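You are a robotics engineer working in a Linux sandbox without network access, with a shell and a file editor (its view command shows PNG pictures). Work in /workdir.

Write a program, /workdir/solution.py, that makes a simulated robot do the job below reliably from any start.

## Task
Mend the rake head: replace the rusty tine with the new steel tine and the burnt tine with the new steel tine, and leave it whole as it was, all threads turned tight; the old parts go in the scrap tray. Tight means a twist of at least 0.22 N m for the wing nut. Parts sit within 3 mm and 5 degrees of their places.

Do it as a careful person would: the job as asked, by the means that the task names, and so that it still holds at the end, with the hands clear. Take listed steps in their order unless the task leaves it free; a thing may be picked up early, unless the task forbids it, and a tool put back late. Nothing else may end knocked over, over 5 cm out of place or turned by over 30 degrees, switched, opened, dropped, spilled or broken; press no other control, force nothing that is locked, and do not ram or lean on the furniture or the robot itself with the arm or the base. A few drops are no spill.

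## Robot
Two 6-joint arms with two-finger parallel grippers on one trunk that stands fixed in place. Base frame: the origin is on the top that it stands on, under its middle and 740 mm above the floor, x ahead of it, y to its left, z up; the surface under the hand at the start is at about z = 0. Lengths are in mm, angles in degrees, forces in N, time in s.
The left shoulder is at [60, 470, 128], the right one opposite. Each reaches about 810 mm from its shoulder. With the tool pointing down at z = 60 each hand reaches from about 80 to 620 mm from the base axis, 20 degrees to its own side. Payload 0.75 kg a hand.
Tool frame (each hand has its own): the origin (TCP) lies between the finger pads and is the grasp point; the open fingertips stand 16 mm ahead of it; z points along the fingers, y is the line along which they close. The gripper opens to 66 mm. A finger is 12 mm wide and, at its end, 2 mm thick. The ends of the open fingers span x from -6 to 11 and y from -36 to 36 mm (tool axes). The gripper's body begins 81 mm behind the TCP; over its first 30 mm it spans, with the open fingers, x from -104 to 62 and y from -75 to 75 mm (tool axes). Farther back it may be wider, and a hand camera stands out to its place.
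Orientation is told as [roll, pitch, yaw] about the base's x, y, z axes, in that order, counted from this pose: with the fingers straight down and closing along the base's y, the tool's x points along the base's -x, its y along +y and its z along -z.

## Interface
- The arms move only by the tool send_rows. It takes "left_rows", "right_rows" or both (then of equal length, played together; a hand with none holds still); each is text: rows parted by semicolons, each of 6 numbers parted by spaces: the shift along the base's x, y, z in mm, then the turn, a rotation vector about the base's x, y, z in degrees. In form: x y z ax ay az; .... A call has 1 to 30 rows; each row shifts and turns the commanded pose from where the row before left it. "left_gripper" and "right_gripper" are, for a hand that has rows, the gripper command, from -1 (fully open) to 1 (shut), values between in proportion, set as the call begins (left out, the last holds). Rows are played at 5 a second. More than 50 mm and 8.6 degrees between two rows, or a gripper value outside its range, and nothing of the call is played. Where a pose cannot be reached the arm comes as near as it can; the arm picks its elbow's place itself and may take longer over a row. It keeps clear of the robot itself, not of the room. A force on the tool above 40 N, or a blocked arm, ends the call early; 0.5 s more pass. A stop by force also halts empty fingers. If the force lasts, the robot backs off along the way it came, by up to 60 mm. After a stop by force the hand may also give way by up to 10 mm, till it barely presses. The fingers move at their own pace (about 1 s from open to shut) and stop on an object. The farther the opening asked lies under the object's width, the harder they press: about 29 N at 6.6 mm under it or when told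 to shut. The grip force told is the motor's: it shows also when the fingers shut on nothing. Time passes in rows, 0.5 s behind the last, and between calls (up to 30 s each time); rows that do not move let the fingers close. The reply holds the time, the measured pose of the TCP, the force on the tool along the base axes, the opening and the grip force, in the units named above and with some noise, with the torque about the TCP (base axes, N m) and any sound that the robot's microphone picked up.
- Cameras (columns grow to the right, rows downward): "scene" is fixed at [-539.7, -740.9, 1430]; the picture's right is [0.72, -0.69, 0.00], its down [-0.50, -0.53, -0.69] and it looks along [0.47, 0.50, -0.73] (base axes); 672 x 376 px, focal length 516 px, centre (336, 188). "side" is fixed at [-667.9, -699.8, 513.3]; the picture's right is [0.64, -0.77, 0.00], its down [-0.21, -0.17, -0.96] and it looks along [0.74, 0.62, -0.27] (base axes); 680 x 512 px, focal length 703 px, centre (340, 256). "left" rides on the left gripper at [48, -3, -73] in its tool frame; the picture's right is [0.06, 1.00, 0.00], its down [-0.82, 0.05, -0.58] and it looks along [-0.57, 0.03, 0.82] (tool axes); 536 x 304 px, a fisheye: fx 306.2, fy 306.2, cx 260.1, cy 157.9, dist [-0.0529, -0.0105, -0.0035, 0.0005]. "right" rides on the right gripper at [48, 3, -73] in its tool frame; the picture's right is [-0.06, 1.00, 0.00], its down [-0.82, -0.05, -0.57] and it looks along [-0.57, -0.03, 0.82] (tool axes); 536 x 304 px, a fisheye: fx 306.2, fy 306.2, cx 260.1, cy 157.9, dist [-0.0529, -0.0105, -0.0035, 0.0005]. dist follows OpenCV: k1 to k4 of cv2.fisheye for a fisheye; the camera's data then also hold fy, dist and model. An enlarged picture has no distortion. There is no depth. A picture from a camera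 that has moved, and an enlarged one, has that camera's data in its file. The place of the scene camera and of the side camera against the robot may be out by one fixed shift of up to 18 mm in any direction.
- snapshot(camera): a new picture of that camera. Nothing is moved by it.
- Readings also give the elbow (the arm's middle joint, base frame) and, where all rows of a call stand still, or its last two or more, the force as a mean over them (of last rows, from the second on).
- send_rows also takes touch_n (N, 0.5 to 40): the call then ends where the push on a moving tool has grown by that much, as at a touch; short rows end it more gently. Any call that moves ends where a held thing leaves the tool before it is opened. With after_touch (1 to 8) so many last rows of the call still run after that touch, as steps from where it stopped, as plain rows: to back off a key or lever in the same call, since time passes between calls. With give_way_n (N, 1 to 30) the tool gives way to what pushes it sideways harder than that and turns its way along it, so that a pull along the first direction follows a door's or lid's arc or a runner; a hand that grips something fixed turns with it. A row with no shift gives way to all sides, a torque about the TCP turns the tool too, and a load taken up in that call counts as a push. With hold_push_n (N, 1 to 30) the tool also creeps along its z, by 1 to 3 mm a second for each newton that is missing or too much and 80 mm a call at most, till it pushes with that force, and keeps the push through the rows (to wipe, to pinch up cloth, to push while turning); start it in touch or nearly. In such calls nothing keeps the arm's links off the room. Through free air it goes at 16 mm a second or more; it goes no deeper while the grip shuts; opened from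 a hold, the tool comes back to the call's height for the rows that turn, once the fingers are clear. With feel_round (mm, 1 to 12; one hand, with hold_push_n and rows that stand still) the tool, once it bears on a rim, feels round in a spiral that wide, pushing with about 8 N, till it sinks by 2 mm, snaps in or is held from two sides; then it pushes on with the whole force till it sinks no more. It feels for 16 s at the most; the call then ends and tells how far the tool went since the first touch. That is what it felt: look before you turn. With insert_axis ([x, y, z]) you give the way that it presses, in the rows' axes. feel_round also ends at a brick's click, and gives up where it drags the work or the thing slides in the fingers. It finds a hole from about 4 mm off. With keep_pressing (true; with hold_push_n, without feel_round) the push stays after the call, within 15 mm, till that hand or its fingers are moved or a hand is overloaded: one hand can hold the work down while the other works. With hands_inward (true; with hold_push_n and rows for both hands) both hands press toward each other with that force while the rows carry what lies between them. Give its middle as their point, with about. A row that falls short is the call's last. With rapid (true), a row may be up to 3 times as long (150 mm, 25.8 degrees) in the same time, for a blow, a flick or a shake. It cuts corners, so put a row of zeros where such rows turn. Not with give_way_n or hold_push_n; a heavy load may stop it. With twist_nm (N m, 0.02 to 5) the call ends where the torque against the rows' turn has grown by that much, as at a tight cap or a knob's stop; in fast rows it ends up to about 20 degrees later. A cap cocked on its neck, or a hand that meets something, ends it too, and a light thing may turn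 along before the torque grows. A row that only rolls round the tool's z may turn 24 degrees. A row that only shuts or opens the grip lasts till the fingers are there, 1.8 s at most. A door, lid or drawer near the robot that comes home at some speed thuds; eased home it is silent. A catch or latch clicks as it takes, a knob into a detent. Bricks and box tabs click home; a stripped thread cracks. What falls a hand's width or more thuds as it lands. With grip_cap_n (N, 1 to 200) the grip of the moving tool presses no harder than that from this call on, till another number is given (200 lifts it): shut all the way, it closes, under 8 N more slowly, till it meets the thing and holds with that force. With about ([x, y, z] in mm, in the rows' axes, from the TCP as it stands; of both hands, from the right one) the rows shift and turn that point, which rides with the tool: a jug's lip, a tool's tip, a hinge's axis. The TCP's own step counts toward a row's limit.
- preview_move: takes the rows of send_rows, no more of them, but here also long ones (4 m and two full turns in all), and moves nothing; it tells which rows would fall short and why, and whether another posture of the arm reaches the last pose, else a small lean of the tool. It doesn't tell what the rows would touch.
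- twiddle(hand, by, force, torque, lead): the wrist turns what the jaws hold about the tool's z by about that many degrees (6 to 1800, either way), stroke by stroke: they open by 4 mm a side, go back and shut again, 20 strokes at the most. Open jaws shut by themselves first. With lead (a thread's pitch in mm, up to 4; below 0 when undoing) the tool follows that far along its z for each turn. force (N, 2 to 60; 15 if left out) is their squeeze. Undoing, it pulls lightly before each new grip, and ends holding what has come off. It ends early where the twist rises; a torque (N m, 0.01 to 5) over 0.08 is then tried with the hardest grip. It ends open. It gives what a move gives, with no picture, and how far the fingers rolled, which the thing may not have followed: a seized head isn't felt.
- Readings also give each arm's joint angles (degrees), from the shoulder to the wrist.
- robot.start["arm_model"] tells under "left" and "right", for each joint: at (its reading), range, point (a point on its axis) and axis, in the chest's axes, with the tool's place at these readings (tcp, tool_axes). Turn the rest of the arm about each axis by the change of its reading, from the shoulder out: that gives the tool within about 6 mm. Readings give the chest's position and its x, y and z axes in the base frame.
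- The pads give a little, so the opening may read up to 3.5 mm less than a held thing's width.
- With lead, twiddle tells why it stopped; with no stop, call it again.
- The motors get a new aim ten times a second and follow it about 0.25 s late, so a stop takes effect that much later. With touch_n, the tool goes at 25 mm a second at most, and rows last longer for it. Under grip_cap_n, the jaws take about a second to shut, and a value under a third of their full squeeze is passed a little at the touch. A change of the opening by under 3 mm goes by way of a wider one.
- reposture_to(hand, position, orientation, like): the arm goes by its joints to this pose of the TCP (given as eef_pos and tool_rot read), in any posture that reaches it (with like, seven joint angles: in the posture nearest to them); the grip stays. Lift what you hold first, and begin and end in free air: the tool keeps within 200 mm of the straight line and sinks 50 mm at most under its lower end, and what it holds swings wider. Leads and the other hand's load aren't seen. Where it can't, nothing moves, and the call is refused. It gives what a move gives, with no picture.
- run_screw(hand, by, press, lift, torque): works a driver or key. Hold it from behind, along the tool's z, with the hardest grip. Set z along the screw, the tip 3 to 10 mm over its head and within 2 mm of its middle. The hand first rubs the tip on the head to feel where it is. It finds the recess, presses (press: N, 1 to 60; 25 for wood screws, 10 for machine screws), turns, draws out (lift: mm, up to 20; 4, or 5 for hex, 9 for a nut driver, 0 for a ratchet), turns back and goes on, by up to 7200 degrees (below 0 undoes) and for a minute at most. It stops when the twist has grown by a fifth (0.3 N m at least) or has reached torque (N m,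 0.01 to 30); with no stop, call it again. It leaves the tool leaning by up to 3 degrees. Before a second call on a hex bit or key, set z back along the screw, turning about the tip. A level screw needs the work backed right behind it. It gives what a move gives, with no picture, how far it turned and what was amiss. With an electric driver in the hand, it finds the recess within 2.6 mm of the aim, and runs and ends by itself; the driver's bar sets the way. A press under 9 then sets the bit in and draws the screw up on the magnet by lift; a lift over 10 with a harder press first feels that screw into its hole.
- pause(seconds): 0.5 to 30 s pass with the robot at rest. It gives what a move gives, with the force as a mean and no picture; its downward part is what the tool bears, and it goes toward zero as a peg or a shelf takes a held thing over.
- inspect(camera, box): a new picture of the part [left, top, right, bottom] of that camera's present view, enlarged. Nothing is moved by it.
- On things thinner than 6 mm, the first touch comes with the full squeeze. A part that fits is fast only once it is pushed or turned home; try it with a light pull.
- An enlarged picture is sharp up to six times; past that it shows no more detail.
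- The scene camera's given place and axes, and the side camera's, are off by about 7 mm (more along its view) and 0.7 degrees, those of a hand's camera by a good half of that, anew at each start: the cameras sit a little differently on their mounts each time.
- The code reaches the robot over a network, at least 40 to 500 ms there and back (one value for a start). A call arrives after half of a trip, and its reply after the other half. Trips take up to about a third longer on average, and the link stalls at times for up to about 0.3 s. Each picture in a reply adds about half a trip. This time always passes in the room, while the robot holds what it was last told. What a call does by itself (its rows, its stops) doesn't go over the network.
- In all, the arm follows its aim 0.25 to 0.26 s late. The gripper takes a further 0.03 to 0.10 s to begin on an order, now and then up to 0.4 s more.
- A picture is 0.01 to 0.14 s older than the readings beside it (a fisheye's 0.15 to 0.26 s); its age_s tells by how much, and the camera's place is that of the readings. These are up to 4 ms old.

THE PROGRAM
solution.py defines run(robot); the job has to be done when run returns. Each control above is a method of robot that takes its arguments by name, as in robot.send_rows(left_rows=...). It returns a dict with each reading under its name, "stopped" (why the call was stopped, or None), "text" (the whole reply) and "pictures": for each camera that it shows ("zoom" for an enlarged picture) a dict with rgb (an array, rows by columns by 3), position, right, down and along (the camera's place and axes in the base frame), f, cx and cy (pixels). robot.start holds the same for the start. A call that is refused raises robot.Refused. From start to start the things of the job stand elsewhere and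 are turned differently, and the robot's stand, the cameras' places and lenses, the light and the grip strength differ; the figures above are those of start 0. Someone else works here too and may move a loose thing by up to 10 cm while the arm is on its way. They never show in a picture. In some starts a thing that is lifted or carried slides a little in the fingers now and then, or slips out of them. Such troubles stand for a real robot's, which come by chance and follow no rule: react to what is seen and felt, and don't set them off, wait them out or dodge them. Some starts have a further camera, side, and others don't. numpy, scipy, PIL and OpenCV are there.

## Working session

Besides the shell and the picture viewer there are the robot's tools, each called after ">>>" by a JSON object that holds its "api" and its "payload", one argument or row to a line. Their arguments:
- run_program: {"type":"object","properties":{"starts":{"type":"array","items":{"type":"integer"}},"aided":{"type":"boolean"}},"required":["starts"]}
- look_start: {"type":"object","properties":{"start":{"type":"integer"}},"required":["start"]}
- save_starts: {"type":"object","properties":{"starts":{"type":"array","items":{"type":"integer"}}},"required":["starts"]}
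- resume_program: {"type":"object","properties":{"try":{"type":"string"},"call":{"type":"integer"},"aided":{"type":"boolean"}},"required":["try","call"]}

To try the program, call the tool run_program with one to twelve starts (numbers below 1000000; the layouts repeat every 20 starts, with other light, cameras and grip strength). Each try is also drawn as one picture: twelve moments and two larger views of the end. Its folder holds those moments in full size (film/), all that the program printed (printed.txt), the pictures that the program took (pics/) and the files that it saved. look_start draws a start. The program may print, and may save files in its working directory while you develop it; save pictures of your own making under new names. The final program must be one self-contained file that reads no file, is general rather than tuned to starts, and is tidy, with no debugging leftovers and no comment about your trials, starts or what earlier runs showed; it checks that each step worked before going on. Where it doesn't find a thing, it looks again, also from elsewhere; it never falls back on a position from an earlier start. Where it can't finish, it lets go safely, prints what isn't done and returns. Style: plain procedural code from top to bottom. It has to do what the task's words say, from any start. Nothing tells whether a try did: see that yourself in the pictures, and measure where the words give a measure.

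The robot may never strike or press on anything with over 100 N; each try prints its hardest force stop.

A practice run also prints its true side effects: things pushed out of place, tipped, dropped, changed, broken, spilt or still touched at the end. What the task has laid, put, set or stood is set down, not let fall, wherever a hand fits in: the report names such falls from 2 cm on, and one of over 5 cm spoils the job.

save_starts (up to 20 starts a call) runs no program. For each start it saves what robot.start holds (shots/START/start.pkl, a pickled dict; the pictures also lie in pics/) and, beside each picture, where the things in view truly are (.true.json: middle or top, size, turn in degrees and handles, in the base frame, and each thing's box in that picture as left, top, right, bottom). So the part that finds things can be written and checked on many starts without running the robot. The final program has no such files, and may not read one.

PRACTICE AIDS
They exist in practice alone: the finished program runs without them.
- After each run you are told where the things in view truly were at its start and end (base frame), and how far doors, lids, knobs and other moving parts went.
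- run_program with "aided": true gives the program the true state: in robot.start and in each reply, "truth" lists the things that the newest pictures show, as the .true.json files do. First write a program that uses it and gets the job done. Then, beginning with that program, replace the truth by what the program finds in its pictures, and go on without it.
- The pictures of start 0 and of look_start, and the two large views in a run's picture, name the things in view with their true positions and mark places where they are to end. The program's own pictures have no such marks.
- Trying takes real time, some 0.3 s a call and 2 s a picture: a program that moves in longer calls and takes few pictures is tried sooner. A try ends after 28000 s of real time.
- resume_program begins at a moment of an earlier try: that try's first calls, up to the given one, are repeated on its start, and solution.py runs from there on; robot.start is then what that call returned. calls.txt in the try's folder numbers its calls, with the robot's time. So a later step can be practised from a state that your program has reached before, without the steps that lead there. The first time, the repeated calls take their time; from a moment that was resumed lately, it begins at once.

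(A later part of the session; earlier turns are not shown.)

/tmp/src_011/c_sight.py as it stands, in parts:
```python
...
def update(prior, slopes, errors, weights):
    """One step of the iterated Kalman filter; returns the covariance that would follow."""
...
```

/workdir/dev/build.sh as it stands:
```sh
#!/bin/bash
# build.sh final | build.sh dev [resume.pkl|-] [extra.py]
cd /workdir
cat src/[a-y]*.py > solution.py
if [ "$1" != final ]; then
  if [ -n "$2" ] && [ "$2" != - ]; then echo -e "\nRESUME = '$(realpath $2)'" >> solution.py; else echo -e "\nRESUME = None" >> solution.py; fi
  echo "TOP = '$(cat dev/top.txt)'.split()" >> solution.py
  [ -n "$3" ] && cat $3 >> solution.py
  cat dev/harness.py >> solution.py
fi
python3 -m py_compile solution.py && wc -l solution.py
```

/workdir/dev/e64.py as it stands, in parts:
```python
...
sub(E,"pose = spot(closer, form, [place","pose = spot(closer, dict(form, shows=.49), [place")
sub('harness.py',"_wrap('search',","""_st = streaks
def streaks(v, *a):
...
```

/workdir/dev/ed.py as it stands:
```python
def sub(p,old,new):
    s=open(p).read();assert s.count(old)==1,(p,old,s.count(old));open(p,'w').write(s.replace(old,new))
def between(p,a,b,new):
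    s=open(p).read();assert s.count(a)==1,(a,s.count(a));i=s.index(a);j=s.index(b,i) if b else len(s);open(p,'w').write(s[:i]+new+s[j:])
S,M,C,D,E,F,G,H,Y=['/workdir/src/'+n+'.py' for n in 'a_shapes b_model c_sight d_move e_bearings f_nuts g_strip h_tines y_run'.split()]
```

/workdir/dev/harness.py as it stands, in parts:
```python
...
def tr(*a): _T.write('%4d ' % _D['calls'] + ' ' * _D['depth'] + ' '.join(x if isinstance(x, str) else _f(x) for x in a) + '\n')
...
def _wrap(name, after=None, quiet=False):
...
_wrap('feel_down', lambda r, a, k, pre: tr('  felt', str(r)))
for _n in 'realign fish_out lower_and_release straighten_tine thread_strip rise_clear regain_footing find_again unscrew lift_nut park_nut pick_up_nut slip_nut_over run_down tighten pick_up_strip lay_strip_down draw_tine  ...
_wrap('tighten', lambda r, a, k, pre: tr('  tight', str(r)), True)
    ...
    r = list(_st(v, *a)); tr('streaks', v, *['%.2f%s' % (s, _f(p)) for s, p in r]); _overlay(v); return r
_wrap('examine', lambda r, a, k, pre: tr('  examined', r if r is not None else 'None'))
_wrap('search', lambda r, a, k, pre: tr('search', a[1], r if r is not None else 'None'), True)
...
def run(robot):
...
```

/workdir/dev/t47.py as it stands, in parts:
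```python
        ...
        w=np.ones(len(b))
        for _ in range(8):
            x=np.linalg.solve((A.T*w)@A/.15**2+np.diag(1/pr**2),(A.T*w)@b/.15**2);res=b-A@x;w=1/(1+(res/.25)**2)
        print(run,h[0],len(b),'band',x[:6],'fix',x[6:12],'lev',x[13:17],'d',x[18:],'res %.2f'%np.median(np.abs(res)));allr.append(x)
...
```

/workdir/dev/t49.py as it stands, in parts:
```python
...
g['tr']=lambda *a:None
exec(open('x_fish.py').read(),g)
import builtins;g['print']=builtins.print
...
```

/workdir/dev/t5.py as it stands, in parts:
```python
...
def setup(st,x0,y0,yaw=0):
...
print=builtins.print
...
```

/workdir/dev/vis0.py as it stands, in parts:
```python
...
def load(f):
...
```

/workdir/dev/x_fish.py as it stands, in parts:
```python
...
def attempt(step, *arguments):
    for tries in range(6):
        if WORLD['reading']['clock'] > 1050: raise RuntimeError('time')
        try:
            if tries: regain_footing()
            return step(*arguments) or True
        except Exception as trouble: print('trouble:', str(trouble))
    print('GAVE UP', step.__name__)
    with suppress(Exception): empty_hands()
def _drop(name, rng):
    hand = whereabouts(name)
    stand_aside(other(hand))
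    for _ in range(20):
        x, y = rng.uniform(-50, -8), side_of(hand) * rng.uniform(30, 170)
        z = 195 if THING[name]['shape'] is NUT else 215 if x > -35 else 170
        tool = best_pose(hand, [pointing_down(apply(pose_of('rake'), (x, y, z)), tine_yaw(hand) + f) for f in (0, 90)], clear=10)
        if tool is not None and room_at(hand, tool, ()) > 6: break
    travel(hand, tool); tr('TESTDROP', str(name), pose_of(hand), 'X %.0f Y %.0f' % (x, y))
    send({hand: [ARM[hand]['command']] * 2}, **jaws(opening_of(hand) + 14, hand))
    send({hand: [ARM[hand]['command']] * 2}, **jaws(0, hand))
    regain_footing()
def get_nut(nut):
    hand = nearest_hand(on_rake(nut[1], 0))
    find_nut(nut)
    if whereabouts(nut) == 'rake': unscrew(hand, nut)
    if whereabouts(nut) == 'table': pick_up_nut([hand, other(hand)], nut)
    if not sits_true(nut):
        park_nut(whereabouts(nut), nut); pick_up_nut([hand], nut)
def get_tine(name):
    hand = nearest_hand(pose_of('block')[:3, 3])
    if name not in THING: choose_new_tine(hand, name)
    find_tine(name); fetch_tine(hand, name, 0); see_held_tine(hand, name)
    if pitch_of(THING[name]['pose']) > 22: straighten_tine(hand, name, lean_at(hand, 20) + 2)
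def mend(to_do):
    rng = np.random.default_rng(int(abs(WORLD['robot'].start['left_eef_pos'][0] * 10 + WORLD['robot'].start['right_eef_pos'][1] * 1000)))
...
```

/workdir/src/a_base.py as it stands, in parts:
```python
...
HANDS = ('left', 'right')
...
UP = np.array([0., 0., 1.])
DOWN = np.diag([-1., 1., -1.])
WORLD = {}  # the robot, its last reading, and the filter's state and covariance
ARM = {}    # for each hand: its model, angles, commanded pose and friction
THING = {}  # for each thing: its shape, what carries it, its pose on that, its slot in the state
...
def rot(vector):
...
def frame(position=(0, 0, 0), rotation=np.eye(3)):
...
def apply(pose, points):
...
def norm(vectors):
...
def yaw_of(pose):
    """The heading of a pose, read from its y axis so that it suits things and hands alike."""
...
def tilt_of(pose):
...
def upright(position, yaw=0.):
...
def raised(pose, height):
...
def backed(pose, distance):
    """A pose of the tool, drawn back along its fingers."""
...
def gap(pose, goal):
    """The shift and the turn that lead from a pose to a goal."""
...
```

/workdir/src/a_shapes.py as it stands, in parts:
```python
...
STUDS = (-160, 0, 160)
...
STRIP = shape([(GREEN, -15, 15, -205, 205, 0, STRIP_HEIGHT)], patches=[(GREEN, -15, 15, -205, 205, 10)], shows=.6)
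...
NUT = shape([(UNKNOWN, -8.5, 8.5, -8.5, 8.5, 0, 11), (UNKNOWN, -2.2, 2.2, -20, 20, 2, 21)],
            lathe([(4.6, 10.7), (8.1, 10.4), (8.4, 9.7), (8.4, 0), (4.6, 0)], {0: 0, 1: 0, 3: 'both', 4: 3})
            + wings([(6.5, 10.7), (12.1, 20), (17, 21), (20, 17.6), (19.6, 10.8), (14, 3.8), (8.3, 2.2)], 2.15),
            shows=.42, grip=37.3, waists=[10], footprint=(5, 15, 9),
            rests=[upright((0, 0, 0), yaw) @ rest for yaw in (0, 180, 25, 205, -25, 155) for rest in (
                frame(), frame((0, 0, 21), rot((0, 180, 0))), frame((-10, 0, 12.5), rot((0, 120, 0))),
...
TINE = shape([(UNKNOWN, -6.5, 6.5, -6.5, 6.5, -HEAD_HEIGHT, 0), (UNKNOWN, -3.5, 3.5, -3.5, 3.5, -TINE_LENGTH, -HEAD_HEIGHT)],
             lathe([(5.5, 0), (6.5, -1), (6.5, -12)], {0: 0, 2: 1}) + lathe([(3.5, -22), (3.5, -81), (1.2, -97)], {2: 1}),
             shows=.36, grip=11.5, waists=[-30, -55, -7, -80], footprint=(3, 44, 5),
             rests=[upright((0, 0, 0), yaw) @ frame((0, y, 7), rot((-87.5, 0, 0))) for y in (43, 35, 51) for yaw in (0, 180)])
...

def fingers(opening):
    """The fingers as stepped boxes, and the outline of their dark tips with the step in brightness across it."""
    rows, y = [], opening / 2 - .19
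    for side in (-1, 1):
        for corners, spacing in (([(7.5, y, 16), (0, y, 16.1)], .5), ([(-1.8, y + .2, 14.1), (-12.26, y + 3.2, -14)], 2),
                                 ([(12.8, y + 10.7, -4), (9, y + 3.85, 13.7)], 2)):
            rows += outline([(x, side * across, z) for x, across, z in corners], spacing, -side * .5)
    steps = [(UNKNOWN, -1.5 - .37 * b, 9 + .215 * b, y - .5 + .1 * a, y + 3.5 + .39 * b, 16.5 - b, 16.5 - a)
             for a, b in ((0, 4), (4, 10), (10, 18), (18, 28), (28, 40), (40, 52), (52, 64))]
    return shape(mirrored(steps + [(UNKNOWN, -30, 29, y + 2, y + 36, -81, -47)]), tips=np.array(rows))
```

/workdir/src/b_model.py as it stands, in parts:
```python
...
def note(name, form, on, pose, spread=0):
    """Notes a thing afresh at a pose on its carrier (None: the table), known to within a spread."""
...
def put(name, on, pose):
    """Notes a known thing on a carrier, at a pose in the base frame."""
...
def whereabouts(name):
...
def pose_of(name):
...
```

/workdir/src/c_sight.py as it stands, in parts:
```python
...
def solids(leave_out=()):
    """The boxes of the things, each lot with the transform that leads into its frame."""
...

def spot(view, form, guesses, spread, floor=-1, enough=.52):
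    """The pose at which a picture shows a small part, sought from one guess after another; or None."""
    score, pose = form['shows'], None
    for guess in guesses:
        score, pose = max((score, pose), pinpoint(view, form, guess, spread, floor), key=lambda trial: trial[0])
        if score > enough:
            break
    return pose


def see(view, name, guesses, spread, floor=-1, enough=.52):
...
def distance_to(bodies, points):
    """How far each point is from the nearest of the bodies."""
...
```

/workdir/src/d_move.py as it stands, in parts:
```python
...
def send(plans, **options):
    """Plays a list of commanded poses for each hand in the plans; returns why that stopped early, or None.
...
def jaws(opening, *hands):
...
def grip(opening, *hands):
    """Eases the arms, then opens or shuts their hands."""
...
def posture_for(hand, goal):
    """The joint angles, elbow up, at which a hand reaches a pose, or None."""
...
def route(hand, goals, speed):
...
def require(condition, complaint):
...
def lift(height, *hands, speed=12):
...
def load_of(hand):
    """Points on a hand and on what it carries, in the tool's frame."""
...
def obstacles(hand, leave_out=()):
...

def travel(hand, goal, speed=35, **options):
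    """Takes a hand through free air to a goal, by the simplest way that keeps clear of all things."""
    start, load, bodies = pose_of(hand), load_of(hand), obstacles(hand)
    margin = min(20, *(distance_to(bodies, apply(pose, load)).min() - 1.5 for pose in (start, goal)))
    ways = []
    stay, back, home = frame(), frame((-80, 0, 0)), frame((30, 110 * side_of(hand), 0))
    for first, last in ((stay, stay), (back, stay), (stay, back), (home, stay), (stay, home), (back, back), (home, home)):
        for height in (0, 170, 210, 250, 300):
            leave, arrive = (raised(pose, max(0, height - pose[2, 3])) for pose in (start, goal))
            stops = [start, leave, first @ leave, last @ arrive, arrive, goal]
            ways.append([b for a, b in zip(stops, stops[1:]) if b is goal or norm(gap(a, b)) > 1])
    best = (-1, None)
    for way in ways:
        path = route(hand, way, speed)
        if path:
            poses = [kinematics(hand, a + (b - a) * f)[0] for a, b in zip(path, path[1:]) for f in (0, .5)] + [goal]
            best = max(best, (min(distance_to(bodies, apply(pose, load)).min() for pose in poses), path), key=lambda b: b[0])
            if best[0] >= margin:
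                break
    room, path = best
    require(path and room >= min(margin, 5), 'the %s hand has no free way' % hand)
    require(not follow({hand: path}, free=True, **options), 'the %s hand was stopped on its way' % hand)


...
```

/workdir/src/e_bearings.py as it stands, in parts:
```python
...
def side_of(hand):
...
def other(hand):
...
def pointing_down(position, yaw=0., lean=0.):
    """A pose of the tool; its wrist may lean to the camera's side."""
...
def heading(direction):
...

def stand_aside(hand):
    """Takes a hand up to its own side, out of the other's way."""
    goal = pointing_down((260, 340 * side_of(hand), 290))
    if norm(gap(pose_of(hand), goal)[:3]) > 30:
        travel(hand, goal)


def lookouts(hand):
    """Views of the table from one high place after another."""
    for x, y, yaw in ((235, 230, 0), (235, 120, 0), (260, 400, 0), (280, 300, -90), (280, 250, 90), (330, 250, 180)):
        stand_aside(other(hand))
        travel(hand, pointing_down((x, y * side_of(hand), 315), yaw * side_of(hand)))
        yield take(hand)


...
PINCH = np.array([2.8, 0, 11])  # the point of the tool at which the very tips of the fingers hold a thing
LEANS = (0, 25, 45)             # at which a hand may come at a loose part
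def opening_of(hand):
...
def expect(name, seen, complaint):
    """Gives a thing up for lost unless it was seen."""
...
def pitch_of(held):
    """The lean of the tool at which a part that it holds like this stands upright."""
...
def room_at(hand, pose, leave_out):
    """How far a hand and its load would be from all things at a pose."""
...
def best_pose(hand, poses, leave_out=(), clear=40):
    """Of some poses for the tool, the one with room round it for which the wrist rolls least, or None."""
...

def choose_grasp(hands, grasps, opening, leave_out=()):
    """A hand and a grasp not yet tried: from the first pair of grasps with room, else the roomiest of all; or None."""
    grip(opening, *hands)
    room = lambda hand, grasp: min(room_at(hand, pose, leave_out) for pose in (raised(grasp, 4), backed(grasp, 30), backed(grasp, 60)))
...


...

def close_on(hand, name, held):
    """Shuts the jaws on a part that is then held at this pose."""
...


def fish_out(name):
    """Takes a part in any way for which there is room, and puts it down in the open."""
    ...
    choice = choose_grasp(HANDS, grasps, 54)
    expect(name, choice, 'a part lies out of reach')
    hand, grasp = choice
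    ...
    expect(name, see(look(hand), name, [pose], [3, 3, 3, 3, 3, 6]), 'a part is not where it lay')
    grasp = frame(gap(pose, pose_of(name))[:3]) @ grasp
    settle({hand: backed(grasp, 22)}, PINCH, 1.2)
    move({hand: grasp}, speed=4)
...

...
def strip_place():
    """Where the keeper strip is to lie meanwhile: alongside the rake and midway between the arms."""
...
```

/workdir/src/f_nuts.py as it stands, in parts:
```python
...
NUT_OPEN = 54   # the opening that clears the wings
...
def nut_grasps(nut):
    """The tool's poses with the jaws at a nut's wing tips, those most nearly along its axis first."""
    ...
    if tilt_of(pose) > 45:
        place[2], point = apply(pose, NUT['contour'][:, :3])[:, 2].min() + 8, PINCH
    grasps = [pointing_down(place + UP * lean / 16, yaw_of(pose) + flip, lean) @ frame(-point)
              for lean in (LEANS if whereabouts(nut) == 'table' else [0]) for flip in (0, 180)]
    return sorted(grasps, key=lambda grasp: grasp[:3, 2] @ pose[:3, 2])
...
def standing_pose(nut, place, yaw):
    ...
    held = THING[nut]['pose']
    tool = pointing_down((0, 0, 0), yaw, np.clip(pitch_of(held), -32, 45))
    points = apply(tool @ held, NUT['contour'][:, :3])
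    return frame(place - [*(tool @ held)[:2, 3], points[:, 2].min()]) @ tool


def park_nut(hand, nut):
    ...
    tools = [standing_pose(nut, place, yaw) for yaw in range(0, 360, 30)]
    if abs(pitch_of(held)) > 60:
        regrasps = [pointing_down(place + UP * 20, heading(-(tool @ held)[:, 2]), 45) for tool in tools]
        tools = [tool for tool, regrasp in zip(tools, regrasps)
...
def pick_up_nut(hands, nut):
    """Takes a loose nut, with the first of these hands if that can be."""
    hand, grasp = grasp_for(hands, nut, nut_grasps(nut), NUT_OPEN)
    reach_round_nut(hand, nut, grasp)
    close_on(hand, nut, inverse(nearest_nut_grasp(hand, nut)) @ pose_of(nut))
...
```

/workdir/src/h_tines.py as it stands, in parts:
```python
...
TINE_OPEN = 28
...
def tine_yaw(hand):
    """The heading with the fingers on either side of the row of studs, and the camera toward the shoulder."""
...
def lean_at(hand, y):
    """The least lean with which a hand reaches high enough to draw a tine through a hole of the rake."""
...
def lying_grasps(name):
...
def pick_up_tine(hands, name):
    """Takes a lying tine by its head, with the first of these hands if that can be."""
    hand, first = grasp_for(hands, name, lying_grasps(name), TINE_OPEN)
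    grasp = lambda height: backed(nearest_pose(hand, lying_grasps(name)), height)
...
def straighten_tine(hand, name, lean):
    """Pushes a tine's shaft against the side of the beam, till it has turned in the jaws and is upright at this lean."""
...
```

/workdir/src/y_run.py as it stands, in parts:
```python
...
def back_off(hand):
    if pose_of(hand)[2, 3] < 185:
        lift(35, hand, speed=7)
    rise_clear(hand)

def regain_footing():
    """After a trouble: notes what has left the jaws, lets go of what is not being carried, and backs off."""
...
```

View /workdir/pics/a.png

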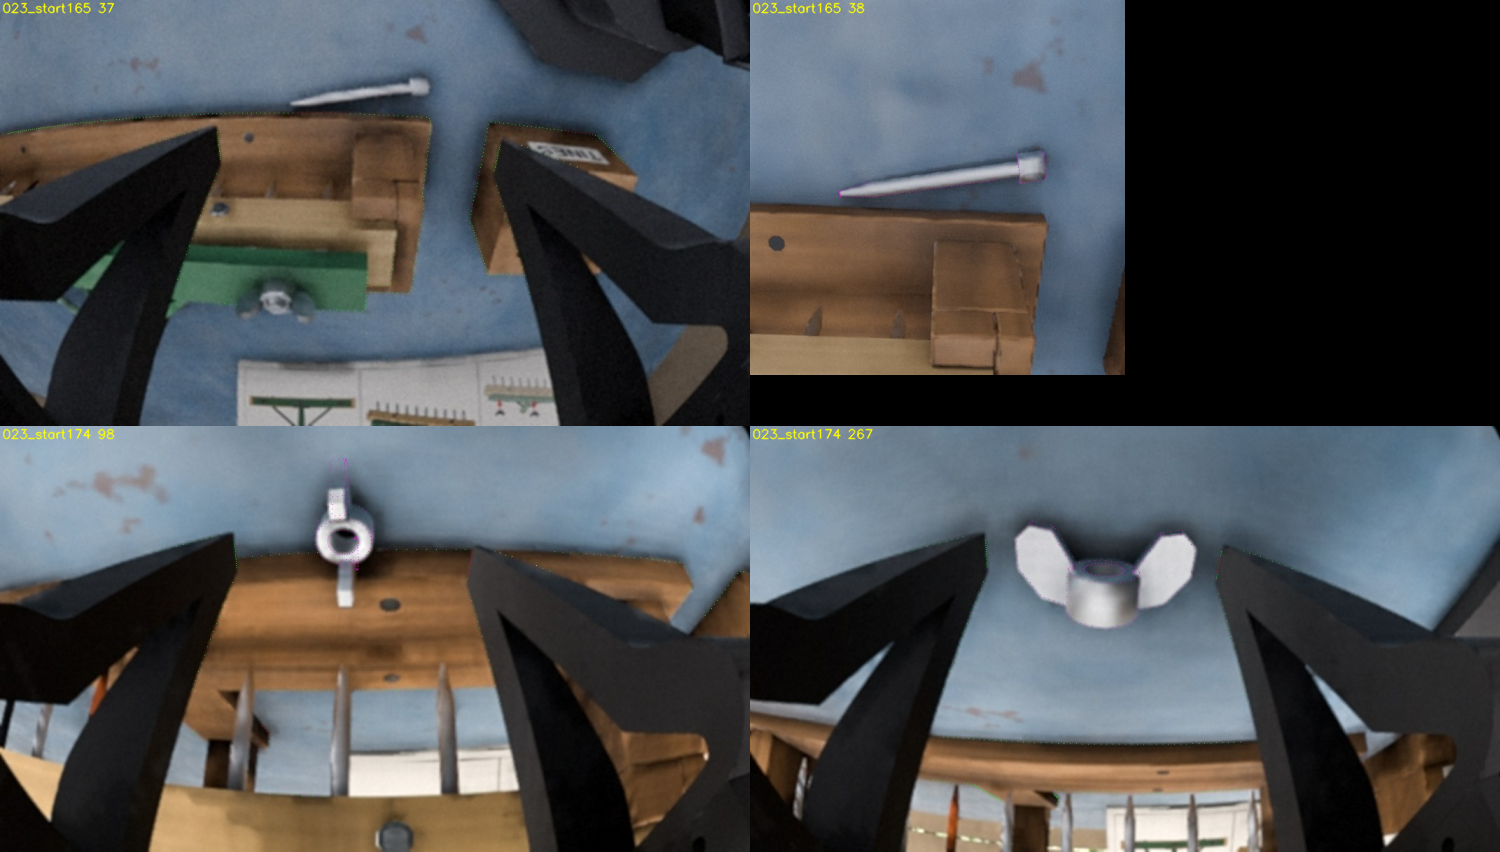

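```bash
cd /workdir/dev; python3 -c "
from off import *
L=pickle.load(open('/workdir/runs/023_start164/log.pkl','rb'))
for e in L[108:112]: print(e['n'],e['name'],e['r'].get('stopped'),e['r'].get('right_force'),e['r'].get('right_eef_pos'),e['r']['text'][-300:] if e['n']==111 else '')
L=pickle.load(open('/workdir/runs/023_start174/log.pkl','rb'))
for e in L[265:273]: print(e['n'],e['name'],e['r'].get('stopped'),e['r'].get('left_force'),e['r'].get('left_eef_pos'),e['r'].get('left_tool_rot'))
"
cat > e65.py <<'EOF'
from ed import *
sub(C,'''def spot(view, form, guesses, spread, floor=-1, enough=.52):
''','''def unsunk(view, form, pose):
    """A part's pose, drawn toward the eye if it would else be sunk in the table."""
    sight = view['pose'][:3, 3] - pose[:3, 3]
    return frame(sight / sight[2] * max(0, -1 - lowest(form, pose))) @ pose


def spot(view, form, guesses, spread, floor=-1, enough=.52):
''')
sub(C,"""            break
    return pose
""","""            break
    return None if pose is None else unsunk(view, form, pose)
""")
sub(S,'''def fingers(opening):
''','''def lowest(form, pose):
    return apply(pose, form['contour'][:, :3])[:, 2].min()


def fingers(opening):
''')
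sub(S,"waists=[-30, -55, -7, -80]","waists=[-7, -30, -55, -80]")
between(E,"def choose_grasp(","def close_on(",'''def choose_grasp(hands, groups, opening, leave_out=()):
    """A hand and a grasp not yet tried: from the first group of grasps with room, else the roomiest of all; or None."""
    grip(opening, *hands)
    room = lambda hand, grasp: min(room_at(hand, pose, leave_out) for pose in (raised(grasp, 4), backed(grasp, 30), backed(grasp, 60)))
    fresh = lambda hand, grasp: all(by != hand or norm(gap(grasp, tried)) > 15 for by, tried in WORLD['grasps'])
    usable = lambda hand, group: [grasp for grasp in group if fresh(hand, grasp) and room(hand, grasp) > 1.5]
    options = [(hand, grasp) for hand in hands for group in groups
               if (grasp := best_pose(hand, usable(hand, group), leave_out, 110)) is not None]
    if not options:
        return None
    WORLD['grasps'].append(max(options, key=lambda option: min(5, room(*option))))
    return WORLD['grasps'][-1]


def grasp_for(hands, name, groups, opening):
    """The hand and the grasp for a loose part. One that has none, or was missed twice, is fished out instead."""
    misses = sum(norm(gap(groups[0][0], tried)[:3]) < 25 for _, tried in WORLD['grasps'])
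    choice = misses < 2 and choose_grasp(hands, groups, opening, [name])
    if not choice:
        fish_out(name)
    require(choice, 'a part had to be moved into the open')
    return choice


''')
between(E,"def fish_out(","    expect(name, choice,",'''def pinches(name, waist, yaw, lean, slant=0, aside=0):
    """The two poses of the tool with the fingertips on either side of a lying part."""
    pose = pose_of(name)
    place = *apply(pose, UP * waist)[:2], lowest(THING[name]['shape'], pose) + 6.5 + (abs(lean) + abs(slant)) / 16
    return [pointing_down(place, heading(pose[:, 2]) + yaw + flip, lean) @ frame(rotation=rot((slant, 0, 0))) @ frame((0, aside, 0) - PINCH)
            for flip in (0, 180)]


def fish_out(name):
    """Takes a part in any way for which there is room, and puts it down in the open."""
    pose, waists = pose_of(name), THING[name]['shape']['waists']
    wide = [pinches(name, waist, yaw, lean, 0, aside) for lean in (*LEANS, -25) for waist in waists
            for yaw in (0, 30, -30, 60, -60) for aside in (0, 16, -16)]
    slanted = [pinches(name, waist, 0, lean, slant) for waist in waists for slant in (18, -18, 30, -30) for lean in (0, 25, -25)]
    choice = choose_grasp(HANDS, wide, 54) or choose_grasp(HANDS, slanted, 20)
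''')
sub(E,"    grasp = frame(gap(pose, pose_of(name))[:3]) @ grasp\n","    grasp = frame(gap(pose, pose_of(name))[:3] * [1, 1, 0]) @ grasp\n")
sub(F,"""        place[2], point = apply(pose, NUT['contour'][:, :3])[:, 2].min() + 8, PINCH
""","""        place[2], point = lowest(NUT, pose) + 8, PINCH
""")
sub(F,"for lean in (LEANS if whereabouts(nut) == 'table' else [0])","for lean in ((0, 25, 50) if whereabouts(nut) == 'table' else [0])")
sub(F,"""np.clip(pitch_of(held), -32, 45))
    points = apply(tool @ held, NUT['contour'][:, :3])
    return frame(place - [*(tool @ held)[:2, 3], points[:, 2].min()]) @ tool
""","""np.clip(pitch_of(held), -40, 45))
    return frame(place - [*(tool @ held)[:2, 3], lowest(NUT, tool @ held)]) @ tool
""")
sub(F,"heading(-(tool @ held)[:, 2]), 45)","heading(-(tool @ held)[:, 2]), 50)")
sub(F,"if abs(pitch_of(held)) > 60:","if abs(pitch_of(held)) > 65:")
sub(F,"""    hand, grasp = grasp_for(hands, nut, nut_grasps(nut), NUT_OPEN)
""","""    alike = 1 if tilt_of(pose_of(nut)) > 45 else 2
    hand, grasp = grasp_for(hands, nut, np.reshape(nut_grasps(nut), (-1, alike, 4, 4)), NUT_OPEN)
""")
sub(H,"grasp_for(hands, name, lying_grasps(name), TINE_OPEN)","grasp_for(hands, name, np.reshape(lying_grasps(name), (-1, 2, 4, 4)), TINE_OPEN)")
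EOF
python3 e65.py; cat > t60.py <<'EOF'
import t5,off,sys
from off import *
g=off.__dict__
rng=np.random.default_rng(int(sys.argv[1]))
g['grip']=lambda o,*hs:[THING[h+' fingers'].update(shape=fingers(o)) for h in hs]
for st,x0,y0 in [(0,310,100),(5,260,100)][int(sys.argv[1]):][:1]:
    f=t5.setup(st,x0,y0)
    for y in STUDS: del THING['nut',y]
    note('strip',STRIP,None,strip_place())
    res=[]
    while len(res)<22:
        X,Y,yaw=rng.uniform(-100,-50),rng.uniform(-230,300),rng.choice([0,180])+rng.normal()*15
        P=pose_of('rake')@upright((X,Y,0),yaw)@TINE['rests'][0]
        if distance_to(solids(['t']).values(),apply(P,[(0,0,-z) for z in range(0,98,8)])).min()<4: continue
        note('t',TINE,None,P);WORLD['grasps']=[];t=time.time();w=TINE['waists'];name='t'
        r='plain' if choose_grasp(HANDS,np.reshape(lying_grasps('t'),(-1,2,4,4)),28,['t']) else 'wide' if choose_grasp(HANDS,[pinches(name, waist, yaw, lean, 0, aside) for lean in (*LEANS, -25) for waist in w for yaw in (0, 30, -30, 60, -60) for aside in (0, 16, -16)],54) else 'slant' if choose_grasp(HANDS,[pinches(name, waist, 0, lean, slant) for waist in w for slant in (18, -18, 30, -30) for lean in (0, 25, -25)],20) else 'NONE'
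        res.append(r);print(x0,'%.0f %.0f %.0f'%(X,Y,yaw),r,'%.0fs'%(time.time()-t),(WORLD['grasps'][-1][0],round(180-tilt_of(WORLD['grasps'][-1][1]))) if WORLD['grasps'] else '')
EOF
export OMP_NUM_THREADS=1; (python3 t60.py 0 > /tmp/o0.txt 2>&1 &); python3 t60.py 1; while pgrep -f t60.py >/dev/null; do sleep 2; done; cat /tmp/o0.txt
```

```text
109 send_rows None [1.1, 5.8, -3.2] [106.0, -149.4, 48.8] 
110 snapshot None None None 
111 send_rows None [1.7, 1.0, -1.6] [109.9, -150.7, 49.1]  reach, approached as far as the arm can: row 1 (row 1: the arm can't take that pose from this posture; short by 3.0 mm and 2.0 degrees)
right joints allow a turn about the tool's z of: [290.0, -70.0]
chest position: [-0.2, -0.0, 128.0]
chest axes: [[1.0, 0.0, 0.0], [0.0, 1.0, 0.0], [0.0, 0.0, 1.0]]
112 send_rows None [1.5, -0.2, -2.5] [110.0, -150.9, 49.5] 
266 send_rows None [-1.1, -1.1, 3.1] [46.5, 243.7, 23.0] [-1.3, -24.8, -6.0]
267 snapshot None None None None
268 send_rows None [-0.7, 0.1, 4.4] [49.9, 245.6, 19.3] [-1.3, -25.7, -4.3]
269 send_rows None [-3.4, 2.5, 7.8] [49.9, 245.3, 19.2] [-1.3, -25.7, -4.4]
270 send_rows None [-3.8, 3.5, 12.4] [49.9, 245.1, 19.2] [-1.4, -25.6, -4.4]
271 send_rows None [-2.4, 2.7, 12.8] [49.9, 245.1, 19.3] [-1.4, -25.5, -4.4]
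272 send_rows None [-0.4, 6.4, 17.0] [49.9, 245.1, 19.3] [-1.4, -25.5, -4.4]
273 send_rows None [-0.9, 5.6, 12.1] [50.0, 245.1, 19.3] [-1.5, -25.5, -4.3]
260 -74 274 -20 wide 13s ('left', 45)
260 -84 -6 -8 wide 13s ('left', 25)
260 -80 61 0 wide 13s ('left', 25)
260 -73 -55 -2 wide 13s ('left', 25)
260 -85 10 176 wide 13s ('left', 25)
260 -90 -91 0 NONE 22s 
260 -64 57 174 wide 19s ('right', 25)
260 -70 -92 -1 wide 19s ('left', 25)
260 -74 169 172 wide 20s ('left', 45)
260 -60 -129 193 wide 18s ('left', 25)
260 -57 226 161 wide 19s ('left', 45)
260 -86 -226 184 wide 18s ('left', 25)
260 -64 213 173 wide 18s ('left', 45)
260 -68 197 -25 wide 21s ('left', 25)
260 -92 26 -12 wide 19s ('left', 25)
260 -71 -217 193 wide 21s ('left', 25)
260 -54 208 -7 slant 16s ('left', 38)
260 -88 177 156 plain 0s ('left', 25)
260 -58 -197 170 wide 13s ('right', 25)
260 -81 -62 187 wide 13s ('left', 25)
260 -91 -20 176 wide 12s ('left', 25)
260 -79 -174 -2 wide 12s ('left', 25)
310 -68 -87 2 wide 13s ('left', 25)
310 -64 58 171 wide 13s ('left', 45)
310 -100 224 177 plain 0s ('left', 45)
310 -64 -137 -5 wide 13s ('right', 45)
310 -85 -6 178 wide 13s ('right', 25)
310 -94 125 194 wide 14s ('left', 0)
310 -81 299 166 wide 19s ('left', 0)
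310 -66 115 177 wide 22s ('left', 25)
310 -93 152 183 wide 21s ('left', 0)
310 -84 27 192 wide 21s ('left', 25)
310 -82 73 203 wide 18s ('left', 25)
310 -70 -51 175 wide 16s ('left', 25)
310 -89 100 27 plain 0s ('left', 25)
310 -58 187 -0 slant 22s ('left', 30)
310 -97 -52 6 wide 17s ('right', 45)
310 -77 192 170 wide 18s ('left', 25)
310 -80 -125 26 wide 19s ('right', 25)
310 -71 -72 204 wide 19s ('right', 25)
310 -69 261 -9 wide 15s ('left', 45)
310 -75 -5 27 wide 13s ('left', 25)
310 -50 273 1 NONE 15s 
310 -75 51 -9 wide 13s ('left', 25)
```

```bash
cd /workdir/dev; cat > e66.py <<'EOF'
from ed import *
between(E,"    wide = [pinches(","    expect(name, choice,",'''    wide = lambda *yaws: [pinches(name, waist, yaw, lean, 0, aside)
                          for yaw in yaws for lean in (*LEANS, -25) for waist in waists for aside in (0, 16, -16)]
    slanted = [pinches(name, waist, 0, lean, slant) for waist in waists for slant in (18, -18, 30, -30) for lean in (0, 25, -25)]
    choice = choose_grasp(HANDS, wide(0, 30, -30), 54) or choose_grasp(HANDS, slanted, 20) or choose_grasp(HANDS, wide(60, -60), 54)
''')
between('x_fish.py',"def _drop(","def get_nut(",'''def _drop(name, rng):
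    hand = whereabouts(name)
    stand_aside(other(hand))
    flat = THING[name]['shape'] is TINE and abs(pitch_of(THING[name]['pose'])) > 35
    for _ in range(30):
        x, y = rng.uniform(-62, -42), side_of(hand) * rng.uniform(0, 170)
        z = 195 if THING[name]['shape'] is NUT else 170
        if flat: x, z = rng.uniform(-72, -58), 100
        lean = np.clip(abs(pitch_of(THING[name]['pose'])) - 90, -25, 0) * -1 if flat else 0
        tool = best_pose(hand, [pointing_down(apply(pose_of('rake'), (x, y, z)), tine_yaw(hand) + f, lean) for f in ((0, 180) if flat else (0, 90))], clear=10)
        if tool is not None and room_at(hand, tool, ()) > 6: break
    travel(hand, tool); tr('TESTDROP', str(name), pose_of(hand), 'X %.0f Y %.0f' % (x, y))
    send({hand: [ARM[hand]['command']] * 2}, **jaws(opening_of(hand) + 14, hand))
    send({hand: [ARM[hand]['command']] * 2}, **jaws(0, hand))
    regain_footing()
''')
sub('x_fish.py',"    if pitch_of(THING[name]['pose']) > 22: straighten_tine(hand, name, lean_at(hand, 20) + 2)\n","""    WORLD['gets'] = WORLD.get('gets', 0) + 1
    if WORLD['gets'] == 3 and pitch_of(THING[name]['pose']) > 22: straighten_tine(hand, name, lean_at(hand, 20) + 2)
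""")
sub('x_fish.py',"range(6):\n        if WORLD['reading']['clock'] > 1050","range(8):\n        if WORLD['reading']['clock'] > 1000")
sub('harness.py',"_wrap('examine', lambda r, a, k, pre: tr('  examined', r if r is not None else 'None'))","_wrap('examine', lambda r, a, k, pre: tr('  examined', a[0], r if r is not None else 'None'), True)\n_wrap('choose_grasp', lambda r, a, k, pre: tr('choice', a[2], *(r or ['None'])), True)")
sub('harness.py',"regain_footing find_again unscrew","regain_footing unscrew")
EOF
python3 e66.py; export OMP_NUM_THREADS=1; (python3 t5.py 2 4 > /tmp/o0.txt 2>&1 &); timeout 200 python3 t49.py 2>&1 | tail -30; cat /tmp/o0.txt
```

```text
put ('nut', -160) -10 120 12 0
put ('nut', -160) 70 120 0 0
fished left [385.02 122.9   19.07] -149.99999999999997 45.0 4.5573036670684814
trouble: a part had to be moved into the open
put ('nut', -160) 30 -100 12 1
trouble: a part lies out of reach
put ('nut', -160) -54 60 0 0
put ('nut', -160) -30 100 12 1
fished left [274.2  100.    31.07] -0.0 45.0 3.7557871341705322
trouble: a part had to be moved into the open
put ('nut', -160) -10 120 12 0
trouble: the right hand has no free way
trouble: the right hand has no free way
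trouble: a hand cannot reach its goal
trouble: a hand cannot reach its goal
trouble: a hand cannot reach its goal
trouble: a hand cannot reach its goal
trouble: a hand cannot reach its goal
GAVE UP get_nut
trouble: a hand cannot reach its goal
trouble: a hand cannot reach its goal
trouble: a hand cannot reach its goal
trouble: a hand cannot reach its goal
trouble: a hand cannot reach its goal
trouble: a hand cannot reach its goal
trouble: a hand cannot reach its goal
trouble: a hand cannot reach its goal
GAVE UP empty_hands
The rake head is mended.
238
260 100
The rake head is mended.
ok 390 2577 18 [[60.0, -160.0], [60.0, 170.0], [75.0, 245.0]]
260 50
The rake head is mended.
ok 388 2565 18 [[60.0, -160.0], [60.0, 170.0], [75.0, 245.0]]
```

```bash
cd /workdir/dev; cat > t61.py <<'EOF'
import t5,off,sys,traceback,builtins
from off import *
g=off.__dict__
g['tr']=lambda *a:None
exec(open('x_fish.py').read(),g)
def pr(*a):
    e=sys.exc_info()[1];builtins.print(*a)
    if e is not None:
        builtins.print('   ',' > '.join('%s:%d'%(f.name,f.lineno) for f in traceback.extract_tb(e.__traceback__)))
        for h in HANDS: builtins.print('   ',h,pose_of(h)[:3,3],round(yaw_of(pose_of(h))),round(180-tilt_of(pose_of(h))),ARM[h]['angles'])
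g['print']=pr
spots=iter([(-10,120,12,0),(70,120,0,0),(30,-100,12,1),(-54,60,0,0),(-30,100,12,1)]*9)
def fa(name,tint,seats):
    x,y,z,k=next(spots);builtins.print('put',name,x,y,z,k)
    put(name,None,pose_of('rake')@upright((x,y,z),90*k)@THING[name]['shape']['rests'][0])
g['find_again']=fa
f=t5.setup(4,310,0);builtins.print(ARM['right']['limits'].T);off.run(f)
EOF
OMP_NUM_THREADS=1 timeout 300 python3 t61.py 2>&1 | head -70
```

```text
[[-175. -104.    2. -175. -105. -175.]
 [ 175.   70.  178.  175.  126.  175.]]
put ('nut', -160) -10 120 12 0
put ('nut', -160) 70 120 0 0
trouble: a part had to be moved into the open
    attempt:8 > get_nut:31 > pick_up_nut:176 > grasp_for:242 > require:180
    left [104.78 154.88  19.97] -90 0 [ 81.9    6.71 124.98  -0.    48.35  -8.05]
    right [ 260.03 -339.94  290.84] 0 0 [ 33.08 -21.78  99.92  -0.01 101.51  33.01]
put ('nut', -160) 30 -100 12 1
trouble: a part lies out of reach
    attempt:8 > get_nut:31 > pick_up_nut:176 > grasp_for:241 > fish_out:269 > expect:182 > require:180
    left [104.74 155.16  53.63] -90 0 [ 81.9    2.43 122.57  -0.    55.04  -8.05]
    right [ 260.03 -339.94  290.84] 0 0 [ 33.08 -21.78  99.92  -0.01 101.51  33.01]
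put ('nut', -160) -54 60 0 0
put ('nut', -160) -30 100 12 1
trouble: a part had to be moved into the open
    attempt:8 > get_nut:31 > pick_up_nut:176 > grasp_for:242 > require:180
    left [104.9  155.56  20.46] -90 0 [ 81.86   6.59 125.03  -0.    48.51  -8.22]
    right [ 260.04 -339.96  290.84] 0 0 [ 33.07 -21.78  99.92  -0.02 101.51  33.01]
put ('nut', -160) -10 120 12 0
trouble: the right hand has no free way
    attempt:8 > get_nut:33 > pn:51 > park_nut:161 > travel:292 > require:180
    left [260.01 339.92 290.84] 0 0 [ 33.02 -21.85  99.97  -0.   101.53  33.  ]
    right [260.27 120.36  59.82] 0 50 [ 85.49  62.53  32.54 -50.53  83.35  90.86]
trouble: the right hand has no free way
    attempt:8 > get_nut:33 > pn:51 > park_nut:161 > travel:292 > require:180
    left [260.01 339.92 290.84] 0 0 [ 33.02 -21.85  99.97  -0.   101.53  33.  ]
    right [260.27 120.32  94.97] 0 50 [ 85.49  61.76  27.33 -50.15  87.16  86.24]
trouble: a hand cannot reach its goal
    attempt:7 > regain_footing:30 > back_off:10 > lift:191 > move:186 > require:180
    left [260.01 339.92 290.84] 0 0 [ 33.02 -21.85  99.97  -0.   101.53  33.  ]
    right [260.27 120.32  94.97] 0 50 [ 85.49  61.76  27.33 -50.15  87.16  86.24]
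trouble: a hand cannot reach its goal
    attempt:7 > regain_footing:30 > back_off:10 > lift:191 > move:186 > require:180
    left [260.01 339.92 290.84] 0 0 [ 33.02 -21.85  99.97  -0.   101.53  33.  ]
    right [260.27 120.32  94.97] 0 50 [ 85.49  61.76  27.33 -50.15  87.16  86.24]
trouble: a hand cannot reach its goal
    attempt:7 > regain_footing:30 > back_off:10 > lift:191 > move:186 > require:180
    left [260.01 339.92 290.84] 0 0 [ 33.02 -21.85  99.97  -0.   101.53  33.  ]
    right [260.27 120.32  94.97] 0 50 [ 85.49  61.76  27.33 -50.15  87.16  86.24]
trouble: a hand cannot reach its goal
    attempt:7 > regain_footing:30 > back_off:10 > lift:191 > move:186 > require:180
    left [260.01 339.92 290.84] 0 0 [ 33.02 -21.85  99.97  -0.   101.53  33.  ]
    right [260.27 120.32  94.97] 0 50 [ 85.49  61.76  27.33 -50.15  87.16  86.24]
trouble: a hand cannot reach its goal
    attempt:7 > regain_footing:30 > back_off:10 > lift:191 > move:186 > require:180
    left [260.01 339.92 290.84] 0 0 [ 33.02 -21.85  99.97  -0.   101.53  33.  ]
    right [260.27 120.32  94.97] 0 50 [ 85.49  61.76  27.33 -50.15  87.16  86.24]
GAVE UP get_nut
trouble: a hand cannot reach its goal
    attempt:8 > empty_hands:55 > regain_footing:30 > back_off:10 > lift:191 > move:186 > require:180
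    left [260.01 339.92 290.84] 0 0 [ 33.02 -21.85  99.97  -0.   101.53  33.  ]
    right [260.27 120.32  94.97] 0 50 [ 85.49  61.76  27.33 -50.15  87.16  86.24]
trouble: a hand cannot reach its goal
    attempt:7 > regain_footing:30 > back_off:10 > lift:191 > move:186 > require:180
    left [260.01 339.92 290.84] 0 0 [ 33.02 -21.85  99.97  -0.   101.53  33.  ]
    right [260.27 120.32  94.97] 0 50 [ 85.49  61.76  27.33 -50.15  87.16  86.24]
trouble: a hand cannot reach its goal
    attempt:7 > regain_footing:30 > back_off:10 > lift:191 > move:186 > require:180
    left [260.01 339.92 290.84] 0 0 [ 33.02 -21.85  99.97  -0.   101.53  33.  ]
    right [260.27 120.32  94.97] 0 50 [ 85.49  61.76  27.33 -50.15  87.16  86.24]
trouble: a hand cannot reach its goal
    attempt:7 > regain_footing:30 > back_off:10 > lift:191 > move:186 > require:180
    left [260.01 339.92 290.84] 0 0 [ 33.02 -21.85  99.97  -0.   101.53  33.  ]
    right [260.27 120.32  94.97] 0 50 [ 85.49  61.76  27.33 -50.15  87.16  86.24]
trouble: a hand cannot reach its goal
    attempt:7 > regain_footing:30 > back_off:10 > lift:191 > move:186 > require:180
    left [260.01 339.92 290.84] 0 0 [ 33.02 -21.85  99.97  -0.   101.53  33.  ]
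    right [260.27 120.32  94.97] 0 50 [ 85.49  61.76  27.33 -50.15  87.16  86.24]
trouble: a hand cannot reach its goal
```

```bash
cd /workdir/dev; cat >> t61.py <<'EOF'
EOF
sed -e 's/^f=t5.setup.*$//' t61.py > t62.py; cat >> t62.py <<'EOF'
_tr=travel
def tv(hand,goal,*a,**k):
    try: return _tr(hand,goal,*a,**k)
    except RuntimeError:
        P=builtins.print;start,load,bodies=pose_of(hand),load_of(hand),obstacles(hand)
        P('goal',goal[:3,3],yaw_of(goal),180-tilt_of(goal),posture_for(hand,goal),'room',[distance_to(bodies,apply(p,load)).min() for p in (start,goal)])
        stay, back, home = frame(), frame((-80, 0, 0)), frame((30, 110 * side_of(hand), 0))
        for first, last in ((stay, stay), (back, stay), (stay, back), (home, stay), (stay, home), (back, back), (home, home)):
          for height in (0,170):
            leave, arrive = (raised(pose, max(0, height - pose[2, 3])) for pose in (start, goal))
            stops = [start, leave, first @ leave, last @ arrive, arrive, goal];way=[b for a, b in zip(stops, stops[1:]) if b is goal or norm(gap(a, b)) > 1]
            P(first[:2,3],last[:2,3],height,[route(hand,way[:i+1],35) is not None for i in range(len(way))])
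        raise SystemExit
g['travel']=tv
f=t5.setup(4,310,0);off.run(f)
EOF
OMP_NUM_THREADS=1 timeout 300 python3 t62.py 2>&1 | tail -16
```

```text
put ('nut', -160) -10 120 12 0
goal [ 116.54 -235.     62.74] -0.0 45.0 [109.77  -1.45 140.21 -45.83  67.99 137.95] room [np.float64(25.362248560766037), np.float64(56.674267866108245)]
[0. 0.] [0. 0.] 0 [True, True]
[0. 0.] [0. 0.] 170 [False, False, False]
[-80.   0.] [0. 0.] 0 [True, True, True]
[-80.   0.] [0. 0.] 170 [False, False, False, False]
[0. 0.] [-80.   0.] 0 [True, True, True]
[0. 0.] [-80.   0.] 170 [False, False, False, False]
[  30. -110.] [0. 0.] 0 [True, True, True]
[  30. -110.] [0. 0.] 170 [False, False, False, False]
[0. 0.] [  30. -110.] 0 [True, True, True]
[0. 0.] [  30. -110.] 170 [False, False, False, False]
[-80.   0.] [-80.   0.] 0 [True, True, True, True]
[-80.   0.] [-80.   0.] 170 [False, False, False, False, False]
[  30. -110.] [  30. -110.] 0 [True, True, True, True]
[  30. -110.] [  30. -110.] 170 [False, False, False, False, False]
```

```bash
cd /workdir/dev; cat > e67.py <<'EOF'
from ed import *
between(D,"    ways = []\n","    best = (-1, None)\n",'''    stay, back, home, ways = frame(), frame((-80, 0, 0)), frame((30, 110 * side_of(hand), 0)), []
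    at_least = lambda pose, height: raised(pose, max(0, height - pose[2, 3]))
    for first, last in ((stay, stay), (back, stay), (stay, back), (home, stay), (stay, home), (back, back), (home, home)):
        for height in (0, 170, 210, 250, 300):
            leave, arrive = at_least(start, height), at_least(goal, height)
            ways.append([start, leave, first @ leave, last @ arrive, arrive, goal])
    ways += [[start, leave, resting_pose(hand), arrive, goal]
             for leave in (at_least(start, 210), start, back @ start) for arrive in (at_least(goal, 210), goal, back @ goal)]
''')
sub(D,"        path = route(hand, way, speed)\n","        path = route(hand, [b for a, b in zip(way, way[1:-1]) if norm(gap(a, b)) > 1] + [goal], speed)\n")
sub(D,'''def travel(hand, goal''','''def resting_pose(hand):
    """A place high up on a hand's own side, out of the other's way."""
    return frame((260, 340 * side_of(hand), 290), DOWN)


def travel(hand, goal''')
between(E,"def stand_aside(","def lookouts(",'''def stand_aside(hand):
    if norm(gap(pose_of(hand), resting_pose(hand))[:3]) > 30:
        travel(hand, resting_pose(hand))


''')
sub(Y,"""    if pose_of(hand)[2, 3] < 185:
        lift(35, hand, speed=7)
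""","""    if pose_of(hand)[2, 3] < 185 and route(hand, [raised(pose_of(hand), 35)], 7):
        lift(35, hand, speed=7)
""")
EOF
python3 e67.py; sed -n '/^def travel/,/^def roll/p' ../src/d_move.py; export OMP_NUM_THREADS=1; (python3 t5.py 0 7 > /tmp/o0.txt 2>&1 &); timeout 300 python3 t49.py 2>&1 | tail -50; while pgrep -f "t5.py" >/dev/null; do sleep 2; done; cat /tmp/o0.txt
```

```text
def travel(hand, goal, speed=35, **options):
    """Takes a hand through free air to a goal, by the simplest way that keeps clear of all things."""
    start, load, bodies = pose_of(hand), load_of(hand), obstacles(hand)
    margin = min(20, *(distance_to(bodies, apply(pose, load)).min() - 1.5 for pose in (start, goal)))
    stay, back, home, ways = frame(), frame((-80, 0, 0)), frame((30, 110 * side_of(hand), 0)), []
    at_least = lambda pose, height: raised(pose, max(0, height - pose[2, 3]))
    for first, last in ((stay, stay), (back, stay), (stay, back), (home, stay), (stay, home), (back, back), (home, home)):
        for height in (0, 170, 210, 250, 300):
            leave, arrive = at_least(start, height), at_least(goal, height)
            ways.append([start, leave, first @ leave, last @ arrive, arrive, goal])
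    ways += [[start, leave, resting_pose(hand), arrive, goal]
             for leave in (at_least(start, 210), start, back @ start) for arrive in (at_least(goal, 210), goal, back @ goal)]
    best = (-1, None)
    for way in ways:
        path = route(hand, [b for a, b in zip(way, way[1:-1]) if norm(gap(a, b)) > 1] + [goal], speed)
        if path:
            poses = [kinematics(hand, a + (b - a) * f)[0] for a, b in zip(path, path[1:]) for f in (0, .5)] + [goal]
            best = max(best, (min(distance_to(bodies, apply(pose, load)).min() for pose in poses), path), key=lambda b: b[0])
            if best[0] >= margin:
                break
    room, path = best
    require(path and room >= min(margin, 5), 'the %s hand has no free way' % hand)
    require(not follow({hand: path}, free=True, **options), 'the %s hand was stopped on its way' % hand)


def roll(hand, degrees, opening, press=0, pace=23, **options):
put first new tine -54 60 0 0
trouble: a part lies out of reach
put first new tine -30 100 12 1
put first new tine -10 120 12 0
trouble: a part lies out of reach
put first new tine 70 120 0 0
fished left [397.45 206.28  16.83] 59.99999999999999 25.0 22.43194317817688
trouble: a part had to be moved into the open
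put first new tine 30 -100 12 1
put first new tine -54 60 0 0
trouble: a part lies out of reach
put first new tine -30 100 12 1
put first new tine -10 120 12 0
trouble: a part lies out of reach
put first new tine 70 120 0 0
fished left [397.45 206.28  16.83] 59.99999999999999 25.0 20.111190795898438
trouble: a part had to be moved into the open
put first new tine 30 -100 12 1
put first new tine -54 60 0 0
trouble: a part lies out of reach
put first new tine -30 100 12 1
The rake head is mended.
248
put ('nut', -160) -10 120 12 0
put ('nut', -160) 70 120 0 0
fished left [385.02 122.9   19.07] -149.99999999999997 45.0 2.844651460647583
trouble: a part had to be moved into the open
put ('nut', -160) 30 -100 12 1
trouble: a part lies out of reach
put ('nut', -160) -54 60 0 0
put ('nut', -160) -30 100 12 1
fished left [274.2  100.    31.07] -0.0 45.0 2.44663143157959
trouble: a part had to be moved into the open
put ('nut', -160) -10 120 12 0
put ('nut', -160) 70 120 0 0
fished left [385.02 122.9   19.07] -149.99999999999997 45.0 2.8780951499938965
trouble: a part had to be moved into the open
put ('nut', -160) 30 -100 12 1
trouble: a part lies out of reach
put ('nut', -160) -54 60 0 0
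put ('nut', -160) -30 100 12 1
fished right [274.2  100.    31.07] -0.0 45.0 4.328429698944092
trouble: a part had to be moved into the open
put ('nut', -160) -10 120 12 0
The rake head is mended.
354
310 100
The rake head is mended.
ok 387 2560 18 [[105.0, -145.0], [105.0, 155.0], [120.0, 245.0]]
310 0
The rake head is mended.
ok 399 2631 17 [[120.0, -235.0], [105.0, 155.0], [120.0, 245.0]]
260 100
The rake head is mended.
ok 390 2577 16 [[60.0, -160.0], [60.0, 170.0], [75.0, 245.0]]
260 50
The rake head is mended.
ok 388 2565 16 [[60.0, -160.0], [60.0, 170.0], [75.0, 245.0]]
310 150
The rake head is mended.
ok 386 2585 18 [[105.0, -145.0], [105.0, 155.0], [120.0, 245.0]]
260 0
The rake head is mended.
ok 401 2641 16 [[60.0, -160.0], [60.0, 170.0], [75.0, 245.0]]
260 150
The rake head is mended.
ok 386 2602 18 [[60.0, -160.0], [60.0, 170.0], [75.0, 245.0]]
```

```bash
cd /workdir; rm -rf src_bak24; cp -r src src_bak24 && dev/build.sh dev - dev/x_fish.py
```

```text
2487 solution.py
```

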